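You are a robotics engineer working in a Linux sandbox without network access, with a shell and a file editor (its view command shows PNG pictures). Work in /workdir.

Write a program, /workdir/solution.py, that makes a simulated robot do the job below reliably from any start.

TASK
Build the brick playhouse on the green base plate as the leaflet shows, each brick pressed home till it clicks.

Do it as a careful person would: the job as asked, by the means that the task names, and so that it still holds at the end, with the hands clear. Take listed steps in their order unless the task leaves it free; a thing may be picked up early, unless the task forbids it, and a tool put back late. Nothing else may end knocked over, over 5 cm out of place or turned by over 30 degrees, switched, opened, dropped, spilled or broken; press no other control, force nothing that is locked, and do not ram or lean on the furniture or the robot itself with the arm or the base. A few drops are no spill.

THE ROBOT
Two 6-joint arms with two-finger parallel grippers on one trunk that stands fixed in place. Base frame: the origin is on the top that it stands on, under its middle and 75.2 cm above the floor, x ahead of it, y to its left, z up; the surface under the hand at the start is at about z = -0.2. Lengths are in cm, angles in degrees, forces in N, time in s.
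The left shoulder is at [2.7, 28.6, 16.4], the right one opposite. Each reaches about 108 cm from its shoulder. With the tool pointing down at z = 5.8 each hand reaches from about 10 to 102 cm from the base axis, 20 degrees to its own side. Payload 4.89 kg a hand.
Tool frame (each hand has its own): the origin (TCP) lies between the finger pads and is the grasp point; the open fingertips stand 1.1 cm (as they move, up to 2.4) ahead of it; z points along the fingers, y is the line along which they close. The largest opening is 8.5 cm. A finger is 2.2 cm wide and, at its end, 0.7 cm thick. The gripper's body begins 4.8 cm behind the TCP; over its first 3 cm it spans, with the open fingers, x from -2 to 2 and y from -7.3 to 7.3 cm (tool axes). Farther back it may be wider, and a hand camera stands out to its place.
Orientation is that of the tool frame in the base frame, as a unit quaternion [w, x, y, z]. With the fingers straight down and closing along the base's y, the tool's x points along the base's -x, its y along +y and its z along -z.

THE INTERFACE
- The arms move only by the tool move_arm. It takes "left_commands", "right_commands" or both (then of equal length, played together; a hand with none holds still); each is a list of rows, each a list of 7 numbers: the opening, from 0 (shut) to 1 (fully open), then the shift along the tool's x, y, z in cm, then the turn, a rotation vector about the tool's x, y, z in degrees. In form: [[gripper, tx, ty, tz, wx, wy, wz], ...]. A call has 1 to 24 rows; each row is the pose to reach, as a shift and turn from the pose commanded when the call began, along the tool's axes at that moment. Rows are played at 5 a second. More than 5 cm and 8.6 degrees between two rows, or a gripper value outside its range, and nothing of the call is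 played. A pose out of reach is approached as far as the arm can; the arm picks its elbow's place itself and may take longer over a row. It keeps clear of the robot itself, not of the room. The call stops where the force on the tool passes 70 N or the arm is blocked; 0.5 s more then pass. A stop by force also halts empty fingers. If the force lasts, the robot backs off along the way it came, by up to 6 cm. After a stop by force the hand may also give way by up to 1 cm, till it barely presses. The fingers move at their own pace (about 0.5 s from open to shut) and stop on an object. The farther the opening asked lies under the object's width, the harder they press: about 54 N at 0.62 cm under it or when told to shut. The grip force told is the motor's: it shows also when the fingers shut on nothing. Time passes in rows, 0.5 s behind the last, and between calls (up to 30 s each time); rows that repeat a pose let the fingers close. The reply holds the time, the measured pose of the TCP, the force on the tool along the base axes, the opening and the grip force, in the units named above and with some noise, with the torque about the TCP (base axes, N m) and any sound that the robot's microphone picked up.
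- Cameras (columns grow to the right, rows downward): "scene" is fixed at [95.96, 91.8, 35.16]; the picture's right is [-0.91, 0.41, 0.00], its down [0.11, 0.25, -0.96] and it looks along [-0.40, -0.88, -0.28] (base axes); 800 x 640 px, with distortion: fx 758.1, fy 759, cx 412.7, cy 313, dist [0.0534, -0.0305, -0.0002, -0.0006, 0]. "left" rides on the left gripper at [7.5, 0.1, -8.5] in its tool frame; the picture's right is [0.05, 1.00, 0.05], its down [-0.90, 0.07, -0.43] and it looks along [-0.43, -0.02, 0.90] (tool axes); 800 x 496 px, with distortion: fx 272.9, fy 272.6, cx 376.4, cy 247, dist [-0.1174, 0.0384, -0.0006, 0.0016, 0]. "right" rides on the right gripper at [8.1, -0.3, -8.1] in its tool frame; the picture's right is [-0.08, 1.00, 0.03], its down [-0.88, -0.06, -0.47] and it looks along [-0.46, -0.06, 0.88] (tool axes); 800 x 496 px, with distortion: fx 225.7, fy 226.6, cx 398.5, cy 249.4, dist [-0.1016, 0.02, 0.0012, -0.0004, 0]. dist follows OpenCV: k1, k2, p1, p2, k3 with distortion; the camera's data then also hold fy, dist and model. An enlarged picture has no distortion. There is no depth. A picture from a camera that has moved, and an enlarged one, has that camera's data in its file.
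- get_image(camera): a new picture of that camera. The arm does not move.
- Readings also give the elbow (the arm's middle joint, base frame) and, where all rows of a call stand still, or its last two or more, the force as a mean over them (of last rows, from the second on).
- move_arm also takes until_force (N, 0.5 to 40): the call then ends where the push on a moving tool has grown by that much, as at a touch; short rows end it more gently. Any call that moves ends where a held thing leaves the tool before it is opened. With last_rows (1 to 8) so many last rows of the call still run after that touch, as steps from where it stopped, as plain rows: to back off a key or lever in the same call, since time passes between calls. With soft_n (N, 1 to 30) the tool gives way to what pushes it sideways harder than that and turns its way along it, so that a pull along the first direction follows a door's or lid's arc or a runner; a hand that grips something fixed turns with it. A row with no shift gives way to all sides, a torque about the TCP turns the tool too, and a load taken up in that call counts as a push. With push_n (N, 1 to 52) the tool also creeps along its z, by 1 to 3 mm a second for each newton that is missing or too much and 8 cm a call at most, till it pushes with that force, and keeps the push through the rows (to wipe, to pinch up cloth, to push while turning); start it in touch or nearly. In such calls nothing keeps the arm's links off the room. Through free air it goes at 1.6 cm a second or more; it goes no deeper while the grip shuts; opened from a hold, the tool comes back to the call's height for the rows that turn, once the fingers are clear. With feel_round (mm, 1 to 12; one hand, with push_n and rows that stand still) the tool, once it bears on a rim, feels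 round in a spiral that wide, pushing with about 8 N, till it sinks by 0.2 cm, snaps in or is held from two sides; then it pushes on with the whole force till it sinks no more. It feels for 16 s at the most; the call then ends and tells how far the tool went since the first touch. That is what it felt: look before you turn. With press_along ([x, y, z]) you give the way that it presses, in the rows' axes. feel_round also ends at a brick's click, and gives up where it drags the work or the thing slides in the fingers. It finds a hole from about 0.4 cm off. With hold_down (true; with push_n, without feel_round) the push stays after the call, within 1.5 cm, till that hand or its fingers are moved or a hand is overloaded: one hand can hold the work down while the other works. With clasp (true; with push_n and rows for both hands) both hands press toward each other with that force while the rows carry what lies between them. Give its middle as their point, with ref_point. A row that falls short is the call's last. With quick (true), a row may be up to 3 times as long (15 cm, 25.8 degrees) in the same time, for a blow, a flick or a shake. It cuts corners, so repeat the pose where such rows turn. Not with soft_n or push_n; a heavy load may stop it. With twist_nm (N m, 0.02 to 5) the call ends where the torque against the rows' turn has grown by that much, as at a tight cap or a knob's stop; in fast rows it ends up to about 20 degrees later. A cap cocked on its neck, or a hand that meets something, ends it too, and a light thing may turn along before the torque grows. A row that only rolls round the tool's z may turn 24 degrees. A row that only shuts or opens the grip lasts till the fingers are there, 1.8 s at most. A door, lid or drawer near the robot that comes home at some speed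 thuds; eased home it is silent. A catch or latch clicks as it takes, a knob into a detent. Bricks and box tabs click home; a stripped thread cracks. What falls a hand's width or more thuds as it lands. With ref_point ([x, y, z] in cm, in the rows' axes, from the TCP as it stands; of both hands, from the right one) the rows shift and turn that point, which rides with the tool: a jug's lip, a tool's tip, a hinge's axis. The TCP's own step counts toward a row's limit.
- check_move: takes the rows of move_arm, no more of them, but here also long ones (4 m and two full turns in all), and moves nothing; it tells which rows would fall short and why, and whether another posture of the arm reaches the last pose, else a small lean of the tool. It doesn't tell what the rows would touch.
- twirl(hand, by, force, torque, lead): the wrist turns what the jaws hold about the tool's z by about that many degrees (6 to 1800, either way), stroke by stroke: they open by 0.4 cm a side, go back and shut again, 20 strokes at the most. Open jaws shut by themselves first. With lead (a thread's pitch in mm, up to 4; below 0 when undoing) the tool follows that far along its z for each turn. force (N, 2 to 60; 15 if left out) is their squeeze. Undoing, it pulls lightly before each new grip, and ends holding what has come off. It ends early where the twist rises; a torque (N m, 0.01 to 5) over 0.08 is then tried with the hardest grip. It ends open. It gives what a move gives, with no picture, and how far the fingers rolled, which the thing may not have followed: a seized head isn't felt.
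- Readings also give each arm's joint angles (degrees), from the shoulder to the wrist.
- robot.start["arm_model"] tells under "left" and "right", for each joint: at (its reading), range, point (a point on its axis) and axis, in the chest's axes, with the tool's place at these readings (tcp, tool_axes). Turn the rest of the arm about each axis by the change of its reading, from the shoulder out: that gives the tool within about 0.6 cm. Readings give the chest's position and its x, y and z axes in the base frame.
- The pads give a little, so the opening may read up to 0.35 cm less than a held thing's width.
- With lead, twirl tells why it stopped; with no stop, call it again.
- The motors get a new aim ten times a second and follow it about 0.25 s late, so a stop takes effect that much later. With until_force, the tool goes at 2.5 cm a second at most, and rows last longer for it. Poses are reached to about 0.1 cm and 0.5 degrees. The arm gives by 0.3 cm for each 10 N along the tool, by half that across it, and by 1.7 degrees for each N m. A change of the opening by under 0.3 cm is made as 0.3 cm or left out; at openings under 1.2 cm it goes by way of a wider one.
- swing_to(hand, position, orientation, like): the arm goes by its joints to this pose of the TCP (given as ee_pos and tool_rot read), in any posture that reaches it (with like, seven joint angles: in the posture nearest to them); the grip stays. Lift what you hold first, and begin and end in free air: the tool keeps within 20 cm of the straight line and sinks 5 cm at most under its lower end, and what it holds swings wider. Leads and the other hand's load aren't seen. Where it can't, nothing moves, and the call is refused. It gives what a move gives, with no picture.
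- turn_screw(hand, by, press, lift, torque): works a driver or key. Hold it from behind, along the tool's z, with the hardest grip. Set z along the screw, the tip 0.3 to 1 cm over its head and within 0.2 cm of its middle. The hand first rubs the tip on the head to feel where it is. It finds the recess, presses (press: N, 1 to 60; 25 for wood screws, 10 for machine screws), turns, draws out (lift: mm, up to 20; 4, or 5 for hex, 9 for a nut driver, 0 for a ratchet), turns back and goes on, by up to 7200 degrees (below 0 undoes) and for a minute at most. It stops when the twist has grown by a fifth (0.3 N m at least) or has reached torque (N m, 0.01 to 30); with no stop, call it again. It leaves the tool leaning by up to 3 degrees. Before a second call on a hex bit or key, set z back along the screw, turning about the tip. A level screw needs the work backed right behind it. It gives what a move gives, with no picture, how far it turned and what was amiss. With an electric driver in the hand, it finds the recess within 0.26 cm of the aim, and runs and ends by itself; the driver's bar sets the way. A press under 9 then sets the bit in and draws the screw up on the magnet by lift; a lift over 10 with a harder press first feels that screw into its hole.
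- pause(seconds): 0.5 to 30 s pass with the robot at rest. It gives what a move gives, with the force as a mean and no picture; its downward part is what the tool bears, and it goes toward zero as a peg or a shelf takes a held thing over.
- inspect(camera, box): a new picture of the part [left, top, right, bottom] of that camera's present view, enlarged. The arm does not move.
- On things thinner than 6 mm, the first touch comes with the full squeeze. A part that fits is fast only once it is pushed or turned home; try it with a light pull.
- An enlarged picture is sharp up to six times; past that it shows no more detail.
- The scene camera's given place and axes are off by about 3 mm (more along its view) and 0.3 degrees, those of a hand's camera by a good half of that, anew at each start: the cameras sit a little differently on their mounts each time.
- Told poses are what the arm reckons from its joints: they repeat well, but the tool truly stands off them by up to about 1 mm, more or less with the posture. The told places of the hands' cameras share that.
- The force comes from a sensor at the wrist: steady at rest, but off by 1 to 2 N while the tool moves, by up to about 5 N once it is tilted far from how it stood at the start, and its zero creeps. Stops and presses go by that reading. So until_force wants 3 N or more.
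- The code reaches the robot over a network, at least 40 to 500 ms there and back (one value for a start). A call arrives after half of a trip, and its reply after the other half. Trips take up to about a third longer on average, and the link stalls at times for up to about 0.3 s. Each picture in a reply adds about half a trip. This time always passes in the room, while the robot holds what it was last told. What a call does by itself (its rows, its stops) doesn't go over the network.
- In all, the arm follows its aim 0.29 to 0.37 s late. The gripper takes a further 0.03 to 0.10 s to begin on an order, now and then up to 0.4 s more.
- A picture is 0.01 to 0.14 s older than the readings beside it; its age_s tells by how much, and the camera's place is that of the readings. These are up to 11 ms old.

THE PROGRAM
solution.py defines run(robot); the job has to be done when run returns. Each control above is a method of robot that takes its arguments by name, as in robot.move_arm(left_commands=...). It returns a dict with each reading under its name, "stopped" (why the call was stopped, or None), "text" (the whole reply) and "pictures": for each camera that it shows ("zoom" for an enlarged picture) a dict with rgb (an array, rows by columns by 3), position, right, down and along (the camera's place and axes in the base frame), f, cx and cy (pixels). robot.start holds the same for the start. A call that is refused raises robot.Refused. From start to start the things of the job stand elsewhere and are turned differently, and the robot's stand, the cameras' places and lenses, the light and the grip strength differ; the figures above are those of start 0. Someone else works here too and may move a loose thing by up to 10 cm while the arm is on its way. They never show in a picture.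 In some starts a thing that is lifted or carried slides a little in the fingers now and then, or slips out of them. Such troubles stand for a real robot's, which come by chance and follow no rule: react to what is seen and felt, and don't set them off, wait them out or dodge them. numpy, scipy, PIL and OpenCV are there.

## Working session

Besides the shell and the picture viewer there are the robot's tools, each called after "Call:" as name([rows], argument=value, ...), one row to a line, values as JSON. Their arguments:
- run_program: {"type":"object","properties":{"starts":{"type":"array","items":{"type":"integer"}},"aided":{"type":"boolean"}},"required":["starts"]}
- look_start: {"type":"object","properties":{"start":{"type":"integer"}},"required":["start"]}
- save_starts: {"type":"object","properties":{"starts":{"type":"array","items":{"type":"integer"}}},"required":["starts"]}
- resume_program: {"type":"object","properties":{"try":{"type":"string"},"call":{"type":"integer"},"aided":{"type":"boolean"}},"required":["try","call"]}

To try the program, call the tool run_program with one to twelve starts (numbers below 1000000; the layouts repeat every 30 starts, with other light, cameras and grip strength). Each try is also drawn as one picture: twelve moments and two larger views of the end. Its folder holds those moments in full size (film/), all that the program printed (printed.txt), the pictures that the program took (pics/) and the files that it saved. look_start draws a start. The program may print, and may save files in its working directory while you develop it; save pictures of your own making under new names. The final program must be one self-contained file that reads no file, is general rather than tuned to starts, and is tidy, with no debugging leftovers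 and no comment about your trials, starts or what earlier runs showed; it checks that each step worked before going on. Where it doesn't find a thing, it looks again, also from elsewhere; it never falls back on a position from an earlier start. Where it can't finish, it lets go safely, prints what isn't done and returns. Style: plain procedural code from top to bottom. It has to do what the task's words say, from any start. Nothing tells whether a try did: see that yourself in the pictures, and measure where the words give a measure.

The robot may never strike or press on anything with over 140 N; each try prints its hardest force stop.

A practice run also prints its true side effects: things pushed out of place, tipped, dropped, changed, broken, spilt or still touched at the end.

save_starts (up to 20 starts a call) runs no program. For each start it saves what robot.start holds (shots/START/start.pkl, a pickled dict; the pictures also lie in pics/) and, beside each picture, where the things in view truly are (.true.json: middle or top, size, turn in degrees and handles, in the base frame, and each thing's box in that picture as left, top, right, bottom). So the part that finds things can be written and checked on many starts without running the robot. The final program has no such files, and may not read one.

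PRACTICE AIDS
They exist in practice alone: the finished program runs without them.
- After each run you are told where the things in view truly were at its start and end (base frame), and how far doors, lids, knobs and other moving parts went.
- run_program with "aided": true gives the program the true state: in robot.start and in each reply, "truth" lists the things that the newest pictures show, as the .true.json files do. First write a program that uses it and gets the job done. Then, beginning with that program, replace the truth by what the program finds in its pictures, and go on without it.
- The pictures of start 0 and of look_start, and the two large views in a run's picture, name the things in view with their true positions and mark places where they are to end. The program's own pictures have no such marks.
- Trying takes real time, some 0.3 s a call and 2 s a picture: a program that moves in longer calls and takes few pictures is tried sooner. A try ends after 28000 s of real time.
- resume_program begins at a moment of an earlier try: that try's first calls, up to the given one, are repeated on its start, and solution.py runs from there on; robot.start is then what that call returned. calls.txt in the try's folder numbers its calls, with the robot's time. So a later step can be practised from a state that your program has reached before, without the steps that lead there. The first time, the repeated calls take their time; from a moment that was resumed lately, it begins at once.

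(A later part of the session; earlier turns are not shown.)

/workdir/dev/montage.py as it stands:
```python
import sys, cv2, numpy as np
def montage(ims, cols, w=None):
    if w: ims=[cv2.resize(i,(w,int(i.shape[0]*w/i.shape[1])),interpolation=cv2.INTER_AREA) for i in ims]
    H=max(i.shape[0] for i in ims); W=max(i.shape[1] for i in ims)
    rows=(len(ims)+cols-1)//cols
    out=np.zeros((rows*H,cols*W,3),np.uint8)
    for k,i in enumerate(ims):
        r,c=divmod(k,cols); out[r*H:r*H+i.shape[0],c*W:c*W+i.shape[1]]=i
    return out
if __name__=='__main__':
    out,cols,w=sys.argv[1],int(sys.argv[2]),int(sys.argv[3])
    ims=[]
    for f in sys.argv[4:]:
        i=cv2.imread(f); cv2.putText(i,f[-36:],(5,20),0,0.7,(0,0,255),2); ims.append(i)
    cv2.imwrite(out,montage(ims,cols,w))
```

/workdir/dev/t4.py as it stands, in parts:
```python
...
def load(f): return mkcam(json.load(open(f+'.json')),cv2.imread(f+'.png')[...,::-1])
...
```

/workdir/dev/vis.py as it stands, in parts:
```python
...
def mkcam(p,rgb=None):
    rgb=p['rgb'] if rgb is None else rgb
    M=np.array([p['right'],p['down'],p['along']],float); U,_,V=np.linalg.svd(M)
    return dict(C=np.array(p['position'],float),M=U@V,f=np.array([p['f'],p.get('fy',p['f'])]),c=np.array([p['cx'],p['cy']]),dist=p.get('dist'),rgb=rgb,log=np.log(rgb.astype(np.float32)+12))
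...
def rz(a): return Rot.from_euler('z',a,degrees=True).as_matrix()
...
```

Call:
resume_program(try="005_start0", call=30)

```text
start 0: the program ran to its end; ended at 64 s after 8 calls; force stops 0; side effects: house is still touched; picture: runs/009_start0/film.png
truly, at the start (base frame, cm): green base plate middle [45.6, 5.2, 0.4], turned -73.0 degrees; brown two-by-four brick middle [49.5, -40.1, 1.8], turned -10.0 degrees; brown two-by-four brick middle [39.0, 23.6, 1.8], turned -151.0 degrees; brown two-by-four brick middle [54.6, 47.0, 1.8], turned 61.0 degrees; white one-by-two window frame middle [66.0, -37.0, 2.8], turned -69.0 degrees; yellow two-by-four brick middle [44.8, -22.8, 1.8], turned 153.0 degrees; yellow two-by-four brick middle [57.7, 38.9, 1.8], turned 71.0 degrees; yellow two-by-two brick middle [62.9, 39.0, 1.8], turned 175.0 degrees; yellow two-by-two brick middle [62.3, 21.3, 1.8], turned 87.0 degrees; yellow two-by-four brick middle [39.7, -27.9, 1.8], turned -68.0 degrees; yellow two-by-four brick middle [63.1, 46.2, 1.8], turned 157.0 degrees; yellow two-by-six brick middle [47.5, 26.8, 1.8], turned -110.0 degrees; red three-by-three sloped brick middle [56.0, -24.3, 1.8], turned -90.0 degrees; red three-by-three sloped brick middle [68.3, -14.1, 1.0], turned -90.0 degrees; red three-by-three sloped brick middle [35.4, -31.1, 1.8], turned 3.0 degrees; red three-by-three sloped brick middle [50.7, -18.2, 1.8], turned -171.0 degrees
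truly, at the end (base frame, cm): green base plate middle [45.5, 5.2, 0.4], turned -73.0 degrees; brown two-by-four brick middle [49.5, -40.1, 1.8], turned -10.0 degrees; brown two-by-four brick middle [41.7, 12.4, 1.6], turned -163.0 degrees; brown two-by-four brick middle [54.6, 47.0, 1.8], turned 61.0 degrees; white one-by-two window frame middle [66.0, -37.0, 2.8], turned -69.0 degrees; yellow two-by-four brick middle [44.8, -22.8, 1.8], turned 153.0 degrees; yellow two-by-four brick middle [57.7, 38.9, 1.8], turned 71.0 degrees; yellow two-by-two brick middle [62.9, 39.0, 1.8], turned 175.0 degrees; yellow two-by-two brick middle [62.3, 21.3, 1.8], turned 87.0 degrees; yellow two-by-four brick middle [39.7, -27.9, 1.8], turned -68.0 degrees; yellow two-by-four brick middle [63.1, 46.2, 1.8], turned 157.0 degrees; yellow two-by-six brick middle [47.5, 26.8, 1.8], turned -110.0 degrees; red three-by-three sloped brick middle [56.0, -24.3, 1.8], turned -90.0 degrees; red three-by-three sloped brick middle [68.3, -14.1, 1.0], turned -90.0 degrees; red three-by-three sloped brick middle [35.4, -31.1, 1.8], turned 3.0 degrees; red three-by-three sloped brick middle [50.7, -18.2, 1.8], turned -171.0 degrees
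commanded pose now lies on the row's line, as far along as th"]
  rel [-0.008  0.028 -0.019] top [-0.001  0.013 -0.019] ypr [89.94 -0.36  0.17] plate [45.771  5.389 -0.66 ]
 63.3 [41.66, 12.32, 3.36] [-0.002, -0.148, 0.989, 0.001] F [0.2, -0.2, 0.8] T [-0.01, -0.17, -0.02] gap 3.16 53.2 ["stopped in row 8 (left hand): the force on the tool changed by as much as was asked; the commanded pose now lies on the row's line, as far along as th"]
  rel [-0.002  0.02  -0.01 ] top [ 0.     0.006 -0.01 ] ypr [89.94 -0.35  0.06] plate [45.792  5.324 -0.673]
dict_keys(['stopped', 'text', 'time', 'left_ee_pos', 'left_tool_rot', 'left_force', 'left_torque', 'left_finger_gap', 'left_gripper_force', 'left_joint angles', 'left_elbow', 'right_ee_pos', 'right_tool_rot', 'right_force', 'right_torque', 'right_finger_gap', 'right_gripper_force', 'right_joint angles', 'right_elbow', "left joints allow a turn about the tool's z of", 'chest position', 'chest axes', 'stopped in row 8 (left hand)', 'pictures'])
```

```bash
cd /workdir; R=$(ls -d runs/*|tail -1); cut -c1-600 $R/printed.txt
```

```text
  rel [0.045 0.07  1.247] top [0.045 0.051 1.247] ypr [89.63 -0.46 -0.01] plate [45.797  5.4   -0.683]
[0, -0.12] [41.54, 12.42, 3.65] [0.2, -0.3, 0.4] stopped in row 10 (l []
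  rel [-0.001  0.024  0.279] top [-0.006 -0.001  0.279] ypr [89.96 -0.6  -0.1 ] plate [45.701  5.412 -0.643]
 60.5 [41.65, 12.41, 3.35] [-0.003, -0.148, 0.989, 0.0] F [-0.3, -0.1, 2.2] T [0.15, 0.01, 0.0] gap 3.16 53.4 ['heard: click', "stopped in row 7 (left hand): the force on the tool changed by as much as was asked; the commanded pose now lies on the row's line, as far along as th"]
  rel [-0.008  0.028 -0.019] top [-0.001  0.013 -0.019] ypr [89.94 -0.36  0.17] plate [45.771  5.389 -0.66 ]
 63.3 [41.66, 12.32, 3.36] [-0.002, -0.148, 0.989, 0.001] F [0.2, -0.2, 0.8] T [-0.01, -0.17, -0.02] gap 3.16 53.2 ["stopped in row 8 (left hand): the force on the tool changed by as much as was asked; the commanded pose now lies on the row's line, as far along as th"]
  rel [-0.002  0.02  -0.01 ] top [ 0.     0.006 -0.01 ] ypr [89.94 -0.35  0.06] plate [45.792  5.324 -0.673]
dict_keys(['stopped', 'text', 'time', 'left_ee_pos', 'left_tool_rot', 'left_force', 'left_torque', 'left_finger_gap', 'left_gripper_force', 'left_joint angles', 'left_elbow', 'right_ee_pos', 'right_tool_rot', 'right_force', 'right_torque', 'right_finger_gap', 'right_gripper_force', 'right_joint angles', 'right_elbow', "left joints allow a turn about the tool's z of", 'chest position', 'chest axes', 'stopped in row 8 (left hand)', 'pictures'])
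                                                                                                                                                                                                                                                                                                                                                                                                                                                                                                                                                                                                                        
```

```bash
cd /workdir
cat > dev/leafall.py <<'E'
import sys,json,pickle; sys.path.insert(0,'dev')
from vis import *
from montage import montage
np.set_printoptions(suppress=True,precision=1,linewidth=200)
A=cv2.imread('dev/leafA.png'); H,W=A.shape[:2]; sift=cv2.SIFT_create(); refs=[]
for sx,sh in ((.2,0),(.14,0),(.14,.06),(.14,-.06),(.11,.03),(.11,-.03)):
    a=cv2.resize(A,None,fx=sx,fy=.2,interpolation=cv2.INTER_AREA); M=np.array([[1,sh*5,130],[0,1,0.]]); a=cv2.warpAffine(a,M,(a.shape[1]+260,a.shape[0]))
    k,d=sift.detectAndCompute(cv2.GaussianBlur(a,(0,0),1),None); p=np.array([q.pt for q in k]); p[:,0]-=130+sh*5*p[:,1]; refs.append((p/[sx,.2]/70,d))
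ims=[]; L={}
def corners(t):
    return (np.array([[a,b,0] for a,b in((1,1),(1,-1),(-1,-1),(-1,1))])*t['size']/2@rz(t['yaw']).T+t['centre'])[:,:2].astype(np.float32)
for s in range(40):
    p=pickle.load(open(f'shots/{s}/start.pkl','rb'))['pictures']['scene']; v=mkcam(p)
    k,d=sift.detectAndCompute(cv2.resize(p['rgb'][...,::-1],None,fx=2.5,fy=2.5,interpolation=cv2.INTER_CUBIC),None); P=[];Q=[]
    for rp,rd in refs:
        for m,n in cv2.BFMatcher().knnMatch(rd,d,2):
            if m.distance<.8*n.distance: P.append(rp[m.queryIdx]); Q.append((np.array(k[m.trainIdx].pt)+.5)/2.5-.5)
    P=np.array(P);Q=np.array(Q); Hm,ok=cv2.findHomography(P,Q,cv2.RANSAC,1.5); ok=ok.ravel()>0
    K=np.array([[p['f'],0,p['cx']],[0,p['fy'],p['cy']],[0,0,1]])
    _,rv,tv=cv2.solvePnP(np.c_[P[ok]*1.025,0*P[ok,0]],Q[ok],K,p['dist'])
    X=(np.array([[0,H,0],[W,H,0],[0,0,0]])/70*1.025@cv2.Rodrigues(rv)[0].T+tv.ravel())@v['M']+v['C']
    T={}
    for c in ['scene','left','right']:
        for t in json.load(open(f'shots/{s}/pics/000_{c}.true.json'))['things']: T[(t['name'],tuple(t['centre']))]=t
    T=list(T.values()); X=v['C']+(X-v['C'])*(T[0]['foot_top_z'][0]+.3-v['C'][2])/(X[:2,2].mean()-v['C'][2])
    u=X[1]-X[0]; u/=np.linalg.norm(u); n=np.array([u[1],-u[0],0]); mid=X[:2].mean(0); rel=np.array([[(t['centre']-mid)@n,(t['centre']-mid)@u] for t in T])
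    gap=min(-cv2.pointPolygonTest(corners(a),tuple(map(float,q)),True) for a in T[1:] for b in T[1:] if a is not b for q in corners(b))
    gp=min(-cv2.pointPolygonTest(corners(a),tuple(map(float,q)),True) for t in T[1:] for a,b in ((t,T[0]),(T[0],t)) for q in corners(b))
    b=rel[1:][abs(rel[1:,1])<30]
    if s<30: print(s,ok.sum(),'mid',mid[:2],'yaw %.0f'%np.degrees(np.arctan2(n[1],n[0])),'top z %.0f'%X[2,2],'plate',rel[0],'nearest brick',b[b[:,0].argmin()],'gap %.1f %.1f'%(gap,gp))
    ims.append(cv2.warpPerspective(p['rgb'][...,::-1],Hm@np.diag([1/6,1/6,1]),(246,180),flags=cv2.WARP_INVERSE_MAP|cv2.INTER_CUBIC))
cv2.imwrite('dev/m1.png',montage(ims,8))
E
python3 dev/leafall.py
```

```text
0 963 mid [28.3  0.3] yaw 3 top z 27 plate [17.5  3.9] nearest brick [  9.8 -28.8] gap 0.5 5.7
1 850 mid [30.1 10.9] yaw 10 top z 26 plate [ 19.  -12.2] nearest brick [ 13.3 -29.7] gap 1.2 7.7
2 488 mid [27.  -2.4] yaw 10 top z 26 plate [23.1  2.5] nearest brick [  6.3 -25.7] gap 1.4 10.5
3 495 mid [27.2  0.4] yaw 8 top z 25 plate [29.  -0.4] nearest brick [ 15.1 -20.8] gap 1.2 3.6
4 676 mid [29.2 -3.6] yaw 10 top z 26 plate [ 28.2 -16.9] nearest brick [  5.2 -27.2] gap 1.5 4.7
5 483 mid [26.8  1.4] yaw -5 top z 26 plate [28.  -0.6] nearest brick [  8.6 -20.8] gap 0.7 10.1
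6 833 mid [29.1  2.7] yaw -7 top z 27 plate [16.5  1.8] nearest brick [ 10.  -25.7] gap 1.0 7.9
7 569 mid [32.4  5.4] yaw -6 top z 26 plate [22.5  1.3] nearest brick [  9.4 -21.7] gap 1.3 7.0
8 739 mid [26.2  5.9] yaw -1 top z 26 plate [23.6 -1.5] nearest brick [15.7 24.8] gap 1.1 2.1
9 707 mid [26.8 -9.7] yaw 3 top z 26 plate [24.7 -2.9] nearest brick [  7.7 -21.9] gap 1.6 7.0
10 761 mid [30.6 -8.7] yaw 3 top z 27 plate [16.3  9.3] nearest brick [  8.1 -14. ] gap 1.2 6.4
11 501 mid [29.4  2.9] yaw 1 top z 26 plate [18.   7.9] nearest brick [  9.8 -13.1] gap 1.2 11.9
12 296 mid [26.9  4.8] yaw -0 top z 26 plate [18.  2.] nearest brick [ 7.6 15.6] gap 1.2 3.0
13 828 mid [27.8  1. ] yaw 3 top z 26 plate [23.4  1.4] nearest brick [  9.6 -20.4] gap 1.5 6.5
14 396 mid [27.8  3.5] yaw -3 top z 26 plate [27.9  2.9] nearest brick [12.8 20. ] gap 1.1 4.3
15 809 mid [26.7  1.9] yaw 7 top z 26 plate [ 22.2 -10.1] nearest brick [18.1 12. ] gap 0.3 8.5
16 958 mid [27.9  0.7] yaw -13 top z 26 plate [19.4 -1.7] nearest brick [15.5 25.2] gap 0.2 6.3
17 807 mid [28.4 -5.9] yaw 1 top z 26 plate [25.5 -3.2] nearest brick [15.4 28.5] gap 1.3 10.0
18 573 mid [27.6  6.6] yaw 1 top z 26 plate [23.   0.3] nearest brick [  8.5 -22.9] gap 1.6 5.2
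19 887 mid [32.1  8.6] yaw -7 top z 25 plate [17.2 -0.1] nearest brick [  6.1 -27.3] gap 2.0 3.6
20 722 mid [27.7  1.9] yaw -11 top z 26 plate [22.3  6.2] nearest brick [ 9.9 26.2] gap 2.8 10.1
21 845 mid [30.1 -2.9] yaw -11 top z 26 plate [29.7 11.7] nearest brick [  7.9 -12.8] gap 2.0 5.1
22 717 mid [29.   6.5] yaw -12 top z 26 plate [20.3  5.1] nearest brick [ 14.3 -26.6] gap 1.6 8.6
23 970 mid [29.1  5.9] yaw -6 top z 26 plate [19.3  1.2] nearest brick [ 14.7 -23.9] gap 0.7 10.5
24 756 mid [28.5 -7.4] yaw 1 top z 26 plate [16.2  3.3] nearest brick [ 11.3 -29.4] gap 1.6 8.6
25 746 mid [28.9 14. ] yaw -6 top z 26 plate [24.2 -7.6] nearest brick [  7.5 -26.8] gap 0.8 6.2
26 640 mid [26.   1.4] yaw -8 top z 26 plate [29.7  4.6] nearest brick [ 8.2 25. ] gap 1.5 4.5
27 569 mid [30.1  2.6] yaw -2 top z 26 plate [18.1  8.8] nearest brick [  8.7 -14.1] gap 2.0 9.3
28 767 mid [28.5  0.2] yaw -4 top z 26 plate [28.1  2.2] nearest brick [ 10.7 -19.9] gap 1.2 3.1
29 580 mid [25.4  1.7] yaw -7 top z 27 plate [18.4 -2.5] nearest brick [12.6 25.9] gap 0.7 7.2
```

View /workdir/dev/m1.png

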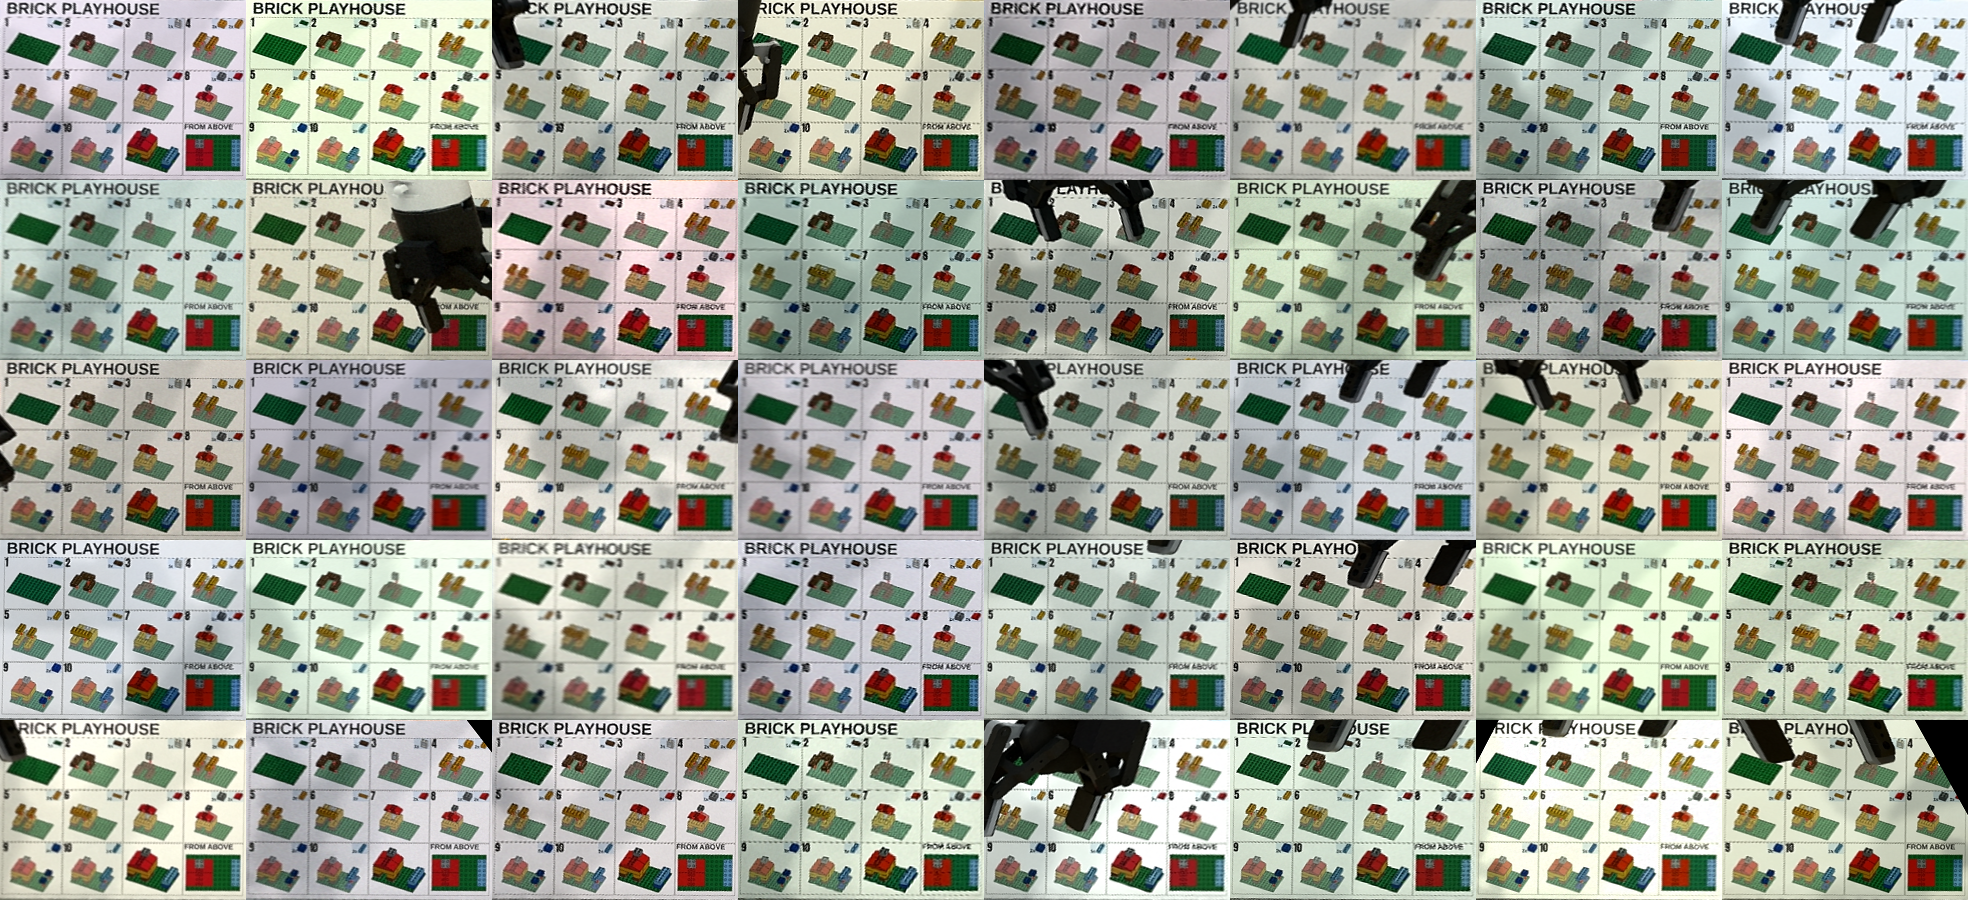

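```bash
cd /workdir
mkdir -p src; cat > src/a_head.py <<'E'
"""Builds the brick playhouse of the leaflet on the green base plate.

Lengths are in cm and angles in degrees. A pose is a 4 x 4 matrix. A brick's own frame lies in
the middle of its underside, with x along its rows of studs and z up.
"""
import cv2
import numpy as np
from scipy.ndimage import gaussian_filter1d
from scipy.sparse.csgraph import connected_components
from scipy.spatial.transform import Rotation

PITCH, LAYER, PLATE_HEIGHT, EAVE_HEIGHT = 1.6, 1.92, 0.64, 0.35
STUD_HEIGHT, STUD_RADIUS, HOLE_RADIUS = 0.44, 0.465, 0.287

# Each kind: its colour, studs along x and y, and its height without the studs.
KINDS = {
    "base plate": ("green", 12, 8, PLATE_HEIGHT),
    "brown 2x4": ("brown", 4, 2, LAYER),
    "window": ("grey", 2, 1, 2 * LAYER),
    "yellow 2x2": ("yellow", 2, 2, LAYER),
    "yellow 2x4": ("yellow", 4, 2, LAYER),
    "yellow 2x6": ("yellow", 6, 2, LAYER),
    "roof slope": ("red", 3, 3, LAYER),
    "grey 2x2": ("grey", 2, 2, LAYER),
    "blue 2x2": ("blue", 2, 2, LAYER),
    "light blue 2x6": ("blue", 6, 2, LAYER),
}

# The leaflet: step, kind, the brick's middle in studs from the plate's corner, layer and turn.
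LEAFLET = [
    (2, "brown 2x4", 3, 6, 0, 0),
    (2, "brown 2x4", 1, 3, 0, 90),
    (2, "brown 2x4", 5, 3, 0, 90),
    (3, "window", 3, 6.5, 1, 0),
    (4, "yellow 2x4", 1, 5, 1, 90),
    (4, "yellow 2x4", 5, 5, 1, 90),
    (4, "yellow 2x2", 1, 2, 1, 0),
    (4, "yellow 2x2", 5, 2, 1, 0),
    (5, "yellow 2x4", 1, 5, 2, 90),
    (5, "yellow 2x4", 5, 5, 2, 90),
    (6, "yellow 2x6", 3, 2, 2, 0),
    (7, "roof slope", 1.5, 5.5, 3, -90),
    (7, "roof slope", 4.5, 5.5, 3, 90),
    (8, "roof slope", 1.5, 2.5, 3, -90),
    (8, "roof slope", 4.5, 2.5, 3, 90),
    (8, "grey 2x2", 3, 6, 4, 0),
    (9, "blue 2x2", 11, 2, 0, 0),
    (9, "blue 2x2", 11, 6, 0, 0),
    (10, "light blue 2x6", 11, 4, 1, 90),
]


# ---------------------------------------------------------------- geometry

def shift(x=0.0, y=0.0, z=0.0):
    pose = np.eye(4)
    pose[:3, 3] = x, y, z
    return pose


def turn(x=0.0, y=0.0, z=0.0):
    pose = np.eye(4)
    pose[:3, :3] = Rotation.from_rotvec([x, y, z], degrees=True).as_matrix()
    return pose


def inverse(pose):
    return np.linalg.inv(pose)


def carry(pose, points):
    """The points of a frame, seen from outside it."""
    return np.asarray(points, float) @ pose[:3, :3].T + pose[:3, 3]


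def turn_of(pose):
    return Rotation.from_matrix(pose[:3, :3]).as_rotvec(degrees=True)


def yaw_of(pose):
    return np.degrees(np.arctan2(pose[1, 0] - pose[0, 1], pose[0, 0] + pose[1, 1]))


def tilt_of(pose):
    return np.degrees(np.arccos(np.clip(pose[2, 2], -1, 1)))


def wrap(angle):
    return (angle + 180) % 360 - 180


def length(vectors):
    return np.linalg.norm(vectors, axis=-1)


def unit(vectors):
    return vectors / (length(vectors)[..., None] + 1e-9)


def mesh(xs, ys, zs):
    return np.stack(np.meshgrid(xs, ys, zs, indexing="ij"), -1).reshape(-1, 3).astype(float)


def size_of(kind):
    _, along, across, height = KINDS[kind]
    return np.array([along * PITCH - 0.02, across * PITCH - 0.02, height])


def corners_of(kind, margin=0.0):
    x, y, z = size_of(kind) * [0.5, 0.5, 1] + [margin, margin, STUD_HEIGHT]
    return mesh([-x, x], [-y, y], [0, z])


def stud_grid(along, across, z):
    return mesh((np.arange(along) - (along - 1) / 2) * PITCH,
                (np.arange(across) - (across - 1) / 2) * PITCH, [z])


def studs_of(kind):
    """The middles of the studs' tops. A roof slope has one row, at its high side."""
    _, along, across, height = KINDS[kind]
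    studs = stud_grid(along, across, height + STUD_HEIGHT)
    return studs[studs[:, 1] > 1] if kind == "roof slope" else studs


def rims(studs):
    """Samples of the rims of the studs' holes: point, tangent, two face normals, outward way."""
    angles = np.arange(16) * np.pi / 8
    out = np.tile(np.c_[np.cos(angles), np.sin(angles), 0 * angles], (len(studs), 1))
    up = 0 * out + [0, 0, 1]
    points = np.repeat(studs, 16, 0) + HOLE_RADIUS * out
    return np.stack([points, np.cross(up, out), up, up, out], 1)


def outline(kind):
    """Samples of a brick's straight edges, like those of rims but with no outward way."""
    x, y, z = size_of(kind) * [0.5, 0.5, 1]
    top = [(y - PITCH, z), (-y, EAVE_HEIGHT)] if kind == "roof slope" else [(-y, z)]
    section = np.array([(0, *corner) for corner in [(-y, 0), (y, 0), (y, z)] + top])
    following = np.roll(section, -1, 0)
    end = np.array([1.0, 0, 0])
    normals = unit(np.cross(following - section, end))
    edges = []
    for k, (a, b) in enumerate(zip(section, following)):
        edges.append((a - x * end, a + x * end, normals[k - 1], normals[k]))
        edges += [(a + x * way, b + x * way, normals[k], way) for way in (end, -end)]
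    return np.array([(a + unit(b - a) * s, unit(b - a), first, second, 0 * a)
                     for a, b, first, second in edges
                     for s in np.arange(0.2, length(b - a) - 0.15, 0.2)])


def edges_of(kind):
    return np.concatenate([rims(studs_of(kind)), outline(kind)])


def gaps_to(points, kind, pose):
    """How far each point is outside a brick and its studs (below 0: inside)."""
    local = carry(inverse(pose), points)
    x, y, z = size_of(kind) * [0.5, 0.5, 1]
    top = np.interp(local[..., 1], [-y, y - PITCH], [EAVE_HEIGHT, z]) if kind == "roof slope" else z
    body = np.maximum.reduce([abs(local[..., 0]) - x, abs(local[..., 1]) - y,
                              local[..., 2] - top, -local[..., 2]])
    beside = length(local[..., None, :2] - studs_of(kind)[:, :2]).min(-1) - STUD_RADIUS
    return np.minimum(body, np.maximum(beside, abs(local[..., 2] - z) - STUD_HEIGHT))

E
cat > src/b_vision.py <<'E'

# ---------------------------------------------------------------- pictures

def camera_pose(picture):
    pose = shift(*picture["position"])
    axes = np.array([picture["right"], picture["down"], picture["along"]], float).T
    pose[:3, :3] = Rotation.from_matrix(axes).as_matrix()
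    return pose


def make_view(picture, pose):
    return {"pose": pose, "rgb": picture["rgb"], "dist": picture.get("dist"),
            "log": np.log(picture["rgb"].astype(np.float32) + 20),
            "grey": np.log(picture["rgb"].astype(np.float32).sum(2) + 30),
            "focal": np.array([picture["f"], picture.get("fy", picture["f"])]),
            "centre": np.array([picture["cx"], picture["cy"]])}


def project(view, points):
    local = carry(inverse(view["pose"]), points)
    flat = local[..., :2] / np.maximum(local[..., 2:], 0.5)
    if view["dist"] is not None:
        square = np.minimum((flat ** 2).sum(-1, keepdims=True), 2.5)
        flat = flat * (1 + square * (view["dist"][0] + square * view["dist"][1]))
    return flat * view["focal"] + view["centre"]


def in_view(view, points, border=4):
    pixels = project(view, points)
    limit = np.array(view["rgb"].shape[1::-1]) - 1 - border
    return ((pixels >= border) & (pixels <= limit)).all(-1)


def sample(view, layer, points):
    """The picture's values at a table (rows by columns) of points."""
    return cv2.remap(view[layer], project(view, points).astype(np.float32), None,
                     cv2.INTER_LINEAR, borderMode=cv2.BORDER_REPLICATE)


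def level_points(view, height, step):
    """A table of points that covers what the view shows of a level plane."""
    rows, columns = view["rgb"].shape[:2]
    eye = view["pose"][:3, 3]
    rays = (mesh([0, columns], [0, rows], [1]) - [*view["centre"], 0]) / [*view["focal"], 1]
    rays = rays @ view["pose"][:3, :3].T
    spread = np.clip(rays * (height - eye[2]) / np.minimum(rays[:, 2:], -0.2), -30, 30)
    low, high = eye + spread.min(0), eye + spread.max(0) + step
    xs, ys = np.arange(low[0], high[0], step), np.arange(low[1], high[1], step)
    return np.stack(np.broadcast_arrays(xs[None], ys[:, None], height), -1)


def find_studs(view, height):
    """The dark round holes of studs, as points on the level plane at this height."""
    step = 0.05
    points = level_points(view, height, step)
    flat = cv2.GaussianBlur(sample(view, "grey", points), (0, 0), 0.7)
    slope_y, slope_x = np.gradient(flat)
    strength, direction = np.hypot(slope_x, slope_y), np.arctan2(slope_y, slope_x)
    strength = strength / (strength + 0.004)
    xs, ys = np.meshgrid(*[np.arange(-9, 10, dtype=np.float32)] * 2)
    ring = np.exp(-0.5 * ((np.hypot(xs, ys) - HOLE_RADIUS / step) / 0.6) ** 2)
    ring, outward = ring / ring.sum(), np.arctan2(ys, xs)
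    score = sum(weight * cv2.filter2D(strength * wave(n * direction), -1, ring * wave(n * outward))
                for n, weight in ((1, 0.4), (2, 0.4), (3, 0.2)) for wave in (np.cos, np.sin))
    studs = points[(score == cv2.dilate(score, np.ones((33, 33)))) & (score > 0.6)]
    return studs[in_view(view, studs)]


def stud_colours(view, studs):
    angles = np.arange(12) * np.pi / 6
    ring = 0.38 * np.c_[np.cos(angles), np.sin(angles), 0 * angles]
    return np.median(sample(view, "rgb", studs[:, None] + ring), 1) + 1.0


def colour_name(rgb):
    red, green, blue = rgb
    if max(rgb) - min(rgb) < 0.25 * max(rgb):
        return "grey"
    if blue >= max(red, green):
        return "blue"
    if green > 1.25 * red:
        return "green"
    hue = (green - blue) / max(red - blue, 1)
    return "red" if hue < 0.27 else "brown" if hue < 0.66 else "yellow"


# ---------------------------------------------------------------- fitting shapes to pictures

def visible_edges(edges, view, pose):
    """The edge samples that face the camera: point, tangent, way across, and whether on a rim."""
    points = carry(pose, edges[:, 0])
    tangent, first, second, out = (edges[:, k] @ pose[:3, :3].T for k in range(1, 5))
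    sight = unit(view["pose"][:3, 3] - points)
    is_rim = length(out) > 0.5
    across = np.where(is_rim[:, None], out, unit(np.cross(tangent, sight)))
    seen = np.maximum((first * sight).sum(1), (second * sight).sum(1)) > 0.15
    seen &= in_view(view, points)
    return points[seen], tangent[seen], across[seen], is_rim[seen]


def contrast(edges, views, pose):
    """A quick measure, up to 1, of how well a shape at this pose meets the pictures' edges."""
    total = 0.0
    for view in views:
        points, _, across, is_rim = visible_edges(edges, view, pose)
        if len(points):
            pairs = points[:, None] + across[:, None] * [[-0.08], [0.08]]
            brighter = np.diff(sample(view, "grey", pairs), axis=1)[:, 0]
            other = length(np.diff(sample(view, "log", pairs), axis=1)[:, 0])
            total += np.where(is_rim, np.tanh(brighter / 0.1), np.tanh(other / 0.4)).mean()
    return total / len(views)


def match_edges(edges, view, pose, span):
    """For each sample, the nearest strong edge of the picture as one equation for the pose."""
    points, tangent, across, is_rim = visible_edges(edges, view, pose)
    if not len(points):
        return np.zeros((0, 7)), np.zeros(0), is_rim, is_rim
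    step = max(span / 10, 0.01)
    offsets = np.arange(-round(span / step) - 3, round(span / step) + 4) * step
    lines = points[:, None] + across[:, None] * offsets[:, None]
    brighter = gaussian_filter1d(sample(view, "grey", lines), 1.5, axis=1, order=1)
    other = length(gaussian_filter1d(sample(view, "log", lines), 1.5, axis=1, order=1)) / 2
    strength = np.where(is_rim[:, None], brighter, other) / step
    before, here, after = strength[:, 2:-4], strength[:, 3:-3], strength[:, 4:-2]
    peaks = (here > before) & (here >= after) & (here > 0.5)
    best = (peaks * np.sqrt(abs(here)) * np.exp(-(offsets[3:-3] / span) ** 2)).argmax(1)
    before, here, after, found = (a[np.arange(len(best)), best] for a in (before, here, after, peaks))
    fine = np.clip((before - after) / np.minimum(before - 2 * here + after, -1e-9) / 2, -0.5, 0.5)
    observed = points + across * (offsets[best + 3] + fine * step)[:, None]
    normal = unit(np.cross(tangent, observed - view["pose"][:3, 3]))
    widening = is_rim * (normal * across).sum(1)
    slopes = np.c_[normal, np.cross(points - pose[:3, 3], normal), widening]
    return slopes, (normal * (observed - points)).sum(1), found, is_rim


def fit(edges, views, pose, spans=(0.2, 0.14, 0.1, 0.07, 0.05)):
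    """Draws a shape onto the pictures' edges.

    Returns its pose and, for the samples on rims and on straight edges, whether they are met.
    """
    for span in spans:
        matches = [match_edges(edges, view, pose, span) for view in views]
        slopes, misses, found, is_rim = (np.concatenate(part) for part in zip(*matches))
        change = np.zeros(7)
        for width in span * np.array([1, 0.7, 0.5, 0.4, 0.3, 0.3]):
            weights = found * np.where(is_rim, 1, 0.4)
            weights = weights / (1 + ((slopes @ change - misses) / width) ** 2) ** 2
            stiffness = slopes.T @ (slopes * weights[:, None]) + np.diag([0.01] * 3 + [0.1] * 3 + [5])
            change = np.linalg.solve(stiffness, slopes.T @ (weights * misses))
        spot = pose[:3, 3]
        pose = shift(*(spot + change[:3])) @ turn(*np.degrees(change[3:6])) @ shift(*-spot) @ pose
    met = found & (abs(slopes @ change - misses) < 0.035)
    return pose, met[is_rim], met[~is_rim]


def share(met):
    return met.sum() / max(len(met), 1)


def fit_brick(kind, views, guesses, tries=3):
    """The best fit of a brick that grows from the most promising guesses at its pose."""
    edges = edges_of(kind)
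    guesses = sorted(guesses, key=lambda guess: -contrast(edges, views, guess))
    fits = [fit(edges, views, guess) for guess in guesses[:tries]]
    pose, on_rims, on_lines = max(fits, key=lambda f: share(f[1]) + share(f[2]))
    return {"kind": kind, "pose": pose, "quality": (share(on_rims) + share(on_lines)) / 2}


def lattice(studs):
    """Numbers studs by column and row. Returns those that keep to one grid, and their numbers."""
    spots = studs[:, 0] + 1j * studs[:, 1]
    steps = (spots[:, None] - spots).ravel()
    steps = steps[abs(abs(steps) - PITCH) < 0.36]
    step = np.median(abs(steps)) * np.exp(1j * np.angle((steps ** 4).sum()) / 4)
    origin = spots[np.argmin(abs(spots - spots.mean()))]
    for reach in (2.5, 5, 20):
        exact = (spots - origin) / step
        numbers = np.round(exact)
        kept = (abs(exact - numbers) < 0.3) & (abs(exact) < reach)
        if kept.sum() > 1:
            step, origin = np.polyfit(numbers[kept], spots[kept], 1)
    numbers = numbers[kept]
    if np.ptp(numbers.imag) > np.ptp(numbers.real):
        numbers = numbers * 1j
    return studs[kept], numbers - numbers.real.min() - 1j * numbers.imag.min()


def pose_from_studs(view, seen, own, lean=(0, 0)):
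    """The pose, with this lean, that brings a brick's own studs onto the sight lines to the seen ones."""
    frame = shift(*view["pose"][:3, 3]) @ turn(*lean)
    rays = carry(inverse(frame), seen)
    step, origin = np.polyfit(own[:, 0] + 1j * own[:, 1], (rays[:, 0] + 1j * rays[:, 1]) / -rays[:, 2], 1)
    spot = np.array([origin.real, origin.imag, -1]) / abs(step) - [0, 0, own[0, 2]]
    return frame @ shift(*spot) @ turn(z=np.degrees(np.angle(step)))


def stud_groups(view, height):
    """The sets of like-coloured studs that stand one pitch apart."""
    studs = find_studs(view, height)
    if len(studs) < 2:
        return []
    colours = stud_colours(view, studs)
    tints = unit(colours)
    joined = abs(length(studs[:, None] - studs) - PITCH) < 0.33
    count, labels = connected_components(joined & (length(tints[:, None] - tints) < 0.3))
    return [(colour_name(np.median(colours[labels == k], 0)), *lattice(studs[labels == k]))
            for k in range(count) if (labels == k).sum() > 1]


def recognise(view, colour, studs, numbers):
    """The brick or plate that a set of studs belongs to, or None."""
    for kind in KINDS:
        own = studs_of(kind)
        extent = np.round(np.ptp(own[:, :2], axis=0) / PITCH)
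        if (KINDS[kind][0] != colour or len(studs) < 0.7 * len(own)
                or (extent != [numbers.real.max(), numbers.imag.max()]).any()):
            continue
        steps = PITCH * np.c_[numbers.real, numbers.imag, 0 * numbers.real]
        leans = mesh(np.arange(-30, 31, 6), np.arange(-30, 31, 6), [0])[:, :2]
        leans = leans[length(leans) < (1 if kind == "base plate" else 33)]
        guesses = [pose_from_studs(view, studs, matched, lean)
                   for matched in (own.min(0) + steps, own.max(0) - steps) for lean in leans]
        brick = fit_brick(kind, [view], guesses)
        return brick if brick["quality"] > 0.55 else None
    return None

E
cat > dev/common.py <<'E'
import sys,json,glob,time,pickle,os; sys.path.insert(0,'dev')
for f in sorted(glob.glob('src/*.py')): exec(compile(open(f).read(),f,'exec'))
from montage import montage
np.set_printoptions(suppress=True,precision=2,linewidth=200)
def load(f,fix=np.eye(4)):
    f=f.replace('.png',''); p=json.load(open(f+'.json')); p['rgb']=cv2.imread(f+'.png')[...,::-1].copy(); return make_view(p,camera_pose(p)@fix)
def draw(v,things,k=1,crop=None,size=None):
    im=v['rgb'][...,::-1]; o=np.zeros(2)
    if crop is not None:
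        u=project(v,crop); c=(u.min(0)+u.max(0))/2; r=np.ptp(u,axis=0).max()/2; o=c-r; k=size/(2*r)
        im=cv2.warpAffine(im,np.array([[k,0,-o[0]*k],[0,k,-o[1]*k]]),(size,size),flags=cv2.INTER_CUBIC)
    else: im=cv2.warpAffine(im,np.array([[k,0,0],[0,k,0.]]),(int(im.shape[1]*k),int(im.shape[0]*k)),flags=cv2.INTER_CUBIC)
    for b in things:
        for u in (project(v,visible_edges(edges_of(b['kind']),v,b['pose'])[0])-o)*k: cv2.circle(im,tuple((u*16).round().astype(int)),12,(255,0,255) if b['kind']!='roof slope' else (255,255,0),-1,cv2.LINE_AA,4)
    return im
def truth(s):
    T={}
    for c in ['scene','left','right']:
        for t in json.load(open(f'shots/{s%30}/pics/000_{c}.true.json'))['things']: T[(t['name'],tuple(t['centre']))]=t
    return list(T.values())
E
cat > dev/t5.py <<'E'
exec(open('dev/common.py').read())
ims=[]
for s in (3,6,25):
    T=truth(s); got=[]; t0=time.time(); rej=[]
    for f in sorted(glob.glob(f'runs/007_start{s}/pics/*zoom.png')):
        v=load(f)
        for g in stud_groups(v,2.4):
            b=recognise(v,*g)
            if not b: rej.append((g[0],len(g[1]))); continue
            got.append(b); im=draw(v,[b],crop=carry(b['pose'],corners_of(b['kind'],.3)),size=220); cv2.putText(im,f"{b['kind']} {b['quality']:.2f} t{tilt_of(b['pose']):.0f}",(2,14),0,.5,(0,0,0),1)
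            ims.append((b['quality']-.15*(b['kind'] in('window','roof slope')),im))
    print(s,time.time()-t0,len(rej))
    for t in T[1:]:
        m=[b for b in got if length(carry(b['pose'],[0,0,1.2])[:2]-t['centre'][:2])<2]
        print('  ',t['name'][:18],t['tilt'],t['foot_top_z'][0],[f"{b['kind'][:3]} q{b['quality']:.2f} t{tilt_of(b['pose']):.0f} z{b['pose'][2,3]:.1f}" for b in m])
ims.sort(key=lambda x:x[0]); cv2.imwrite('dev/m1.png',montage([i for _,i in ims[:27]],9))
E
python3 dev/t5.py
```

```text
 ** On entry to DLASCL parameter number  4 had an illegal value
 ** On entry to DLASCL parameter number  4 had an illegal value
 ** On entry to ZLASCL parameter number  4 had an illegal value
 ** On entry to ZLASCL parameter number  4 had an illegal value
 ** On entry to DLASCL parameter number  5 had an illegal value
 ** On entry to ZLASCL parameter number  4 had an illegal value
numpy/lib/_polynomial_impl.py:674: RuntimeWarning: divide by zero encountered in divide
  lhs /= scale
numpy/lib/_polynomial_impl.py:674: RuntimeWarning: invalid value encountered in divide
  lhs /= scale
Traceback (most recent call last):
  File "/workdir/dev/t5.py", line 7, in <module>
    for g in stud_groups(v,2.4):
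             ~~~~~~~~~~~^^^^^^^
  File "src/b_vision.py", line 207, in stud_groups
    return [(colour_name(np.median(colours[labels == k], 0)), *lattice(studs[labels == k]))
                                                               ~~~~~~~^^^^^^^^^^^^^^^^^^^^
  File "src/b_vision.py", line 182, in lattice
    step, origin = np.polyfit(numbers[kept], spots[kept], 1)
                   ~~~~~~~~~~^^^^^^^^^^^^^^^^^^^^^^^^^^^^^^^
numpy.linalg.LinAlgError: SVD did not converge in Linear Least Squares
```

View /workdir/dev/m1.png

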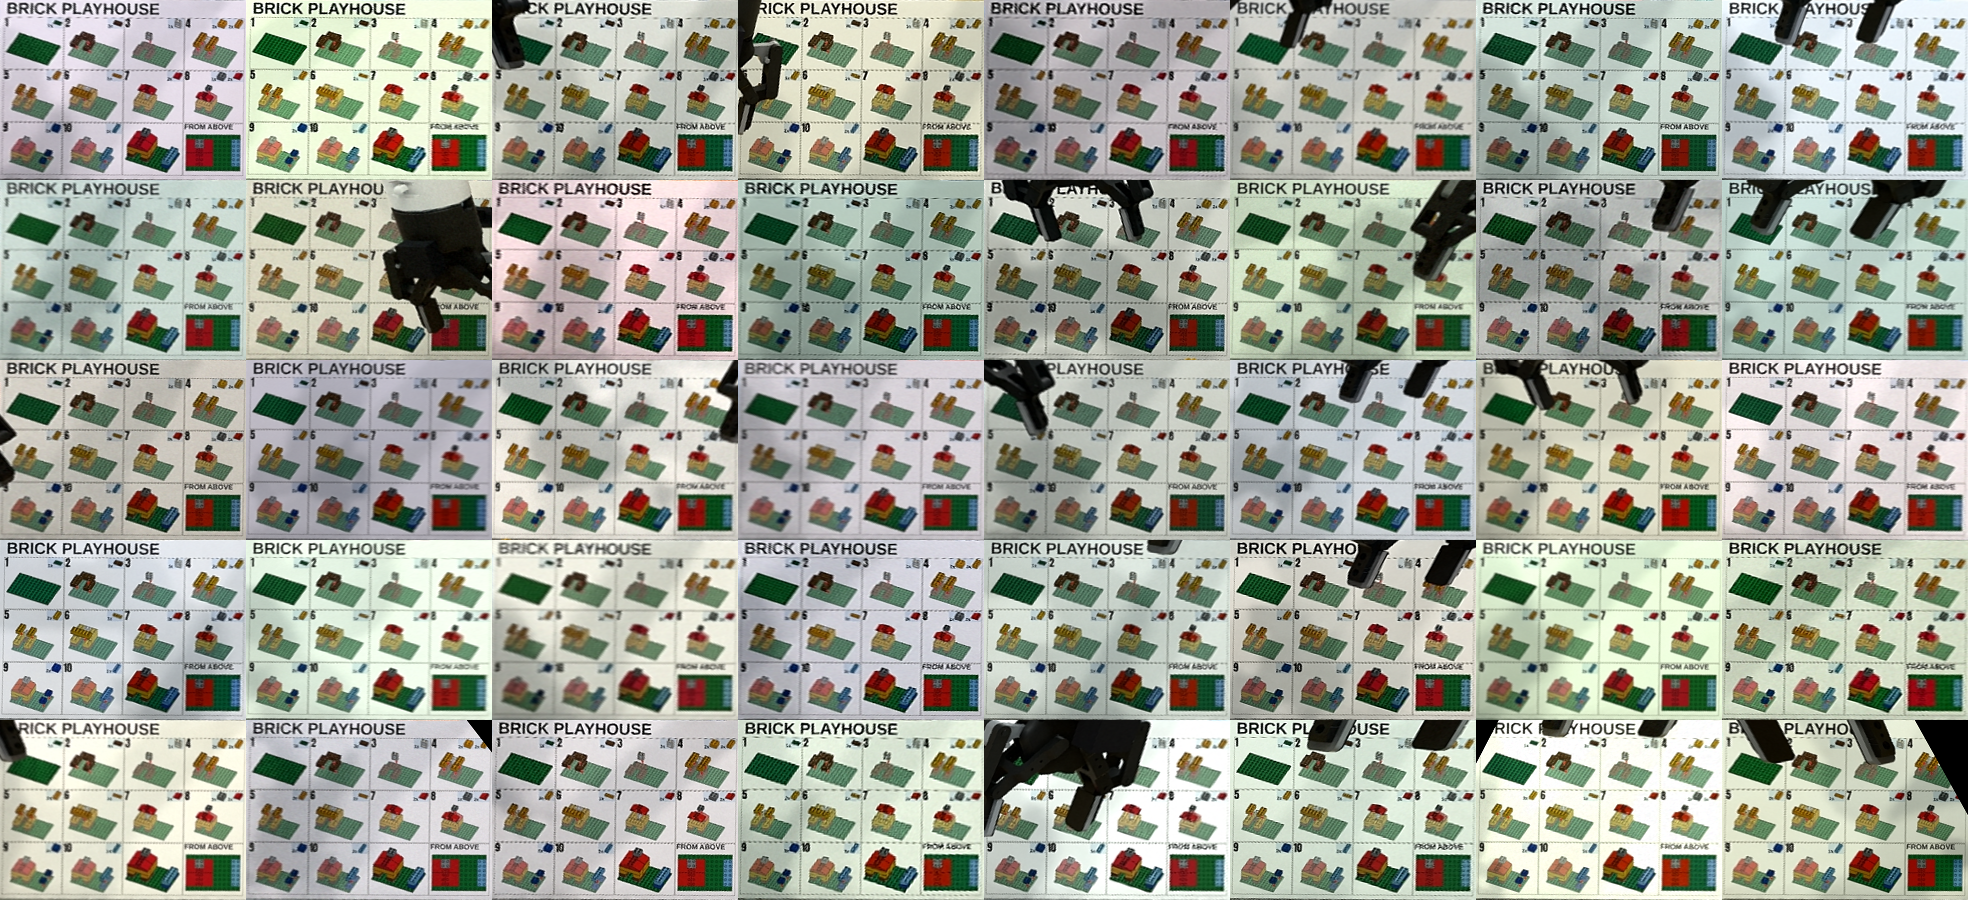

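```bash
cd /workdir; rm dev/m1.png; python3 - <<'E'
s=open('src/b_vision.py').read()
s=s.replace('''def lattice(studs):''','''def likeness(own, seen):
    """Step and origin (complex numbers) for which seen = step * own + origin fits best."""
    return np.linalg.lstsq(np.c_[own, np.ones(len(own))], seen, rcond=None)[0]


def lattice(studs):''')
s=s.replace('''        if kept.sum() > 1:
            step, origin = np.polyfit(numbers[kept], spots[kept], 1)''','''        if len(set(numbers[kept])) > 1:
            step, origin = likeness(numbers[kept], spots[kept])''')
s=s.replace("np.polyfit(own[:, 0] + 1j * own[:, 1], (rays[:, 0] + 1j * rays[:, 1]) / -rays[:, 2], 1)","likeness(own[:, 0] + 1j * own[:, 1], (rays[:, 0] + 1j * rays[:, 1]) / -rays[:, 2])")
open('src/b_vision.py','w').write(s)
E
python3 dev/t5.py
```

```text
3 6.176565885543823 18
   brown two-by-four  0 -0.1 ['bro q0.98 t1 z-0.4']
   brown two-by-four  0 -0.1 ['bro q0.85 t2 z-0.6', 'bro q0.84 t2 z-0.2']
   brown two-by-four  0 -0.1 ['bro q0.98 t0 z-0.4']
   white one-by-two w 0 -0.9 ['win q0.94 t2 z-1.1']
   yellow two-by-four 0 -0.1 ['yel q0.92 t1 z-0.6', 'yel q0.92 t1 z-0.5', 'yel q0.89 t1 z-0.5']
   yellow two-by-four 0 -0.1 ['yel q0.83 t1 z-0.5']
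   yellow two-by-two  0 -0.1 ['yel q0.88 t1 z-0.6', 'yel q0.73 t6 z-0.1']
   yellow two-by-two  0 -0.1 ['yel q0.78 t2 z-0.3', 'yel q0.87 t1 z-0.8', 'yel q0.80 t1 z-0.3']
   yellow two-by-four 0 -0.1 ['yel q0.85 t1 z-0.2', 'yel q0.77 t1 z-0.3', 'yel q0.73 t0 z-0.1', 'yel q0.91 t2 z-0.4']
   yellow two-by-four 0 -0.1 ['yel q0.82 t4 z-0.4', 'yel q0.77 t1 z-0.4', 'yel q0.71 t1 z-0.3']
   yellow two-by-six  7 -0.9 ['yel q0.87 t7 z-0.8']
   red three-by-three 0 -0.1 ['roo q0.80 t2 z-0.5', 'roo q0.87 t1 z-0.5']
   red three-by-three 0 -0.1 ['roo q0.88 t2 z-0.4', 'roo q0.76 t8 z-0.5', 'roo q0.87 t3 z-0.3']
   red three-by-three 12 -0.9 ['roo q0.72 t12 z-1.0', 'roo q0.86 t11 z-0.5']
   red three-by-three 0 -0.1 ['roo q0.78 t7 z0.1']
6 6.886030673980713 13
   brown two-by-four  0 0.8 ['bro q0.86 t1 z0.5', 'bro q0.88 t2 z0.8']
   brown two-by-four  0 0.8 ['bro q0.98 t1 z0.4', 'bro q0.97 t1 z0.5']
   brown two-by-four  0 0.8 ['bro q1.00 t1 z0.5', 'bro q0.95 t1 z0.4']
   white one-by-two w 0 0.8 ['win q0.98 t0 z0.8', 'win q0.73 t9 z0.5', 'win q0.95 t0 z0.5']
   yellow two-by-four 0 0.8 ['yel q0.97 t0 z0.5']
   yellow two-by-four 0 0.8 ['yel q0.79 t1 z0.6', 'yel q0.77 t0 z0.8']
   yellow two-by-two  0 0.8 ['yel q0.81 t2 z0.7']
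   yellow two-by-two  27 0.0 []
   yellow two-by-four 0 0.8 ['yel q0.71 t1 z0.8']
   yellow two-by-four 0 0.8 ['yel q0.96 t0 z0.4', 'yel q0.96 t1 z0.5']
   yellow two-by-six  0 0.8 ['yel q0.92 t0 z0.6', 'yel q0.80 t1 z0.5', 'yel q0.96 t1 z0.3']
   red three-by-three 0 0.8 ['roo q0.91 t2 z0.4']
   red three-by-three 0 0.8 ['roo q0.83 t6 z1.0', 'roo q0.94 t2 z0.5']
   red three-by-three 0 0.8 ['roo q0.88 t2 z0.9', 'roo q0.84 t3 z0.6']
   red three-by-three 0 0.8 ['roo q0.91 t1 z0.4', 'roo q0.90 t2 z0.7']
25 6.659042119979858 14
   brown two-by-four  0 -0.2 ['bro q0.99 t1 z-0.0']
   brown two-by-four  0 -0.2 ['bro q0.99 t0 z-0.6', 'bro q0.94 t1 z-0.7']
   brown two-by-four  0 -0.2 ['bro q0.98 t1 z-0.6', 'bro q0.99 t1 z-0.7']
   white one-by-two w 0 -0.2 ['gre q0.56 t17 z1.7', 'win q0.95 t0 z-0.2']
   yellow two-by-four 9 -1.0 ['yel q0.99 t8 z-1.0', 'yel q0.93 t9 z-1.0']
   yellow two-by-four 0 -0.2 ['yel q0.99 t0 z-0.5', 'yel q0.96 t1 z-0.7', 'yel q0.95 t0 z-0.8', 'yel q0.97 t0 z-0.6']
   yellow two-by-two  0 -0.2 ['yel q0.97 t1 z-0.1']
   yellow two-by-two  0 -0.2 ['yel q0.95 t1 z-0.6', 'yel q0.92 t1 z-0.8']
   yellow two-by-four 0 -0.2 ['yel q0.94 t1 z-0.1', 'yel q0.96 t0 z-0.2']
   yellow two-by-four 0 -0.2 ['yel q0.88 t1 z-0.1']
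   yellow two-by-six  0 -0.2 ['yel q0.92 t1 z-0.5']
   red three-by-three 0 -0.2 ['roo q0.87 t2 z-0.1', 'roo q0.95 t2 z0.0']
   red three-by-three 0 -0.2 ['roo q0.95 t2 z-0.1', 'roo q0.87 t2 z-0.1', 'roo q0.90 t1 z-0.3', 'roo q0.84 t2 z-0.1']
   red three-by-three 0 -0.2 ['roo q0.92 t2 z-0.0']
   red three-by-three 0 -0.2 ['roo q0.94 t2 z-0.2']
```

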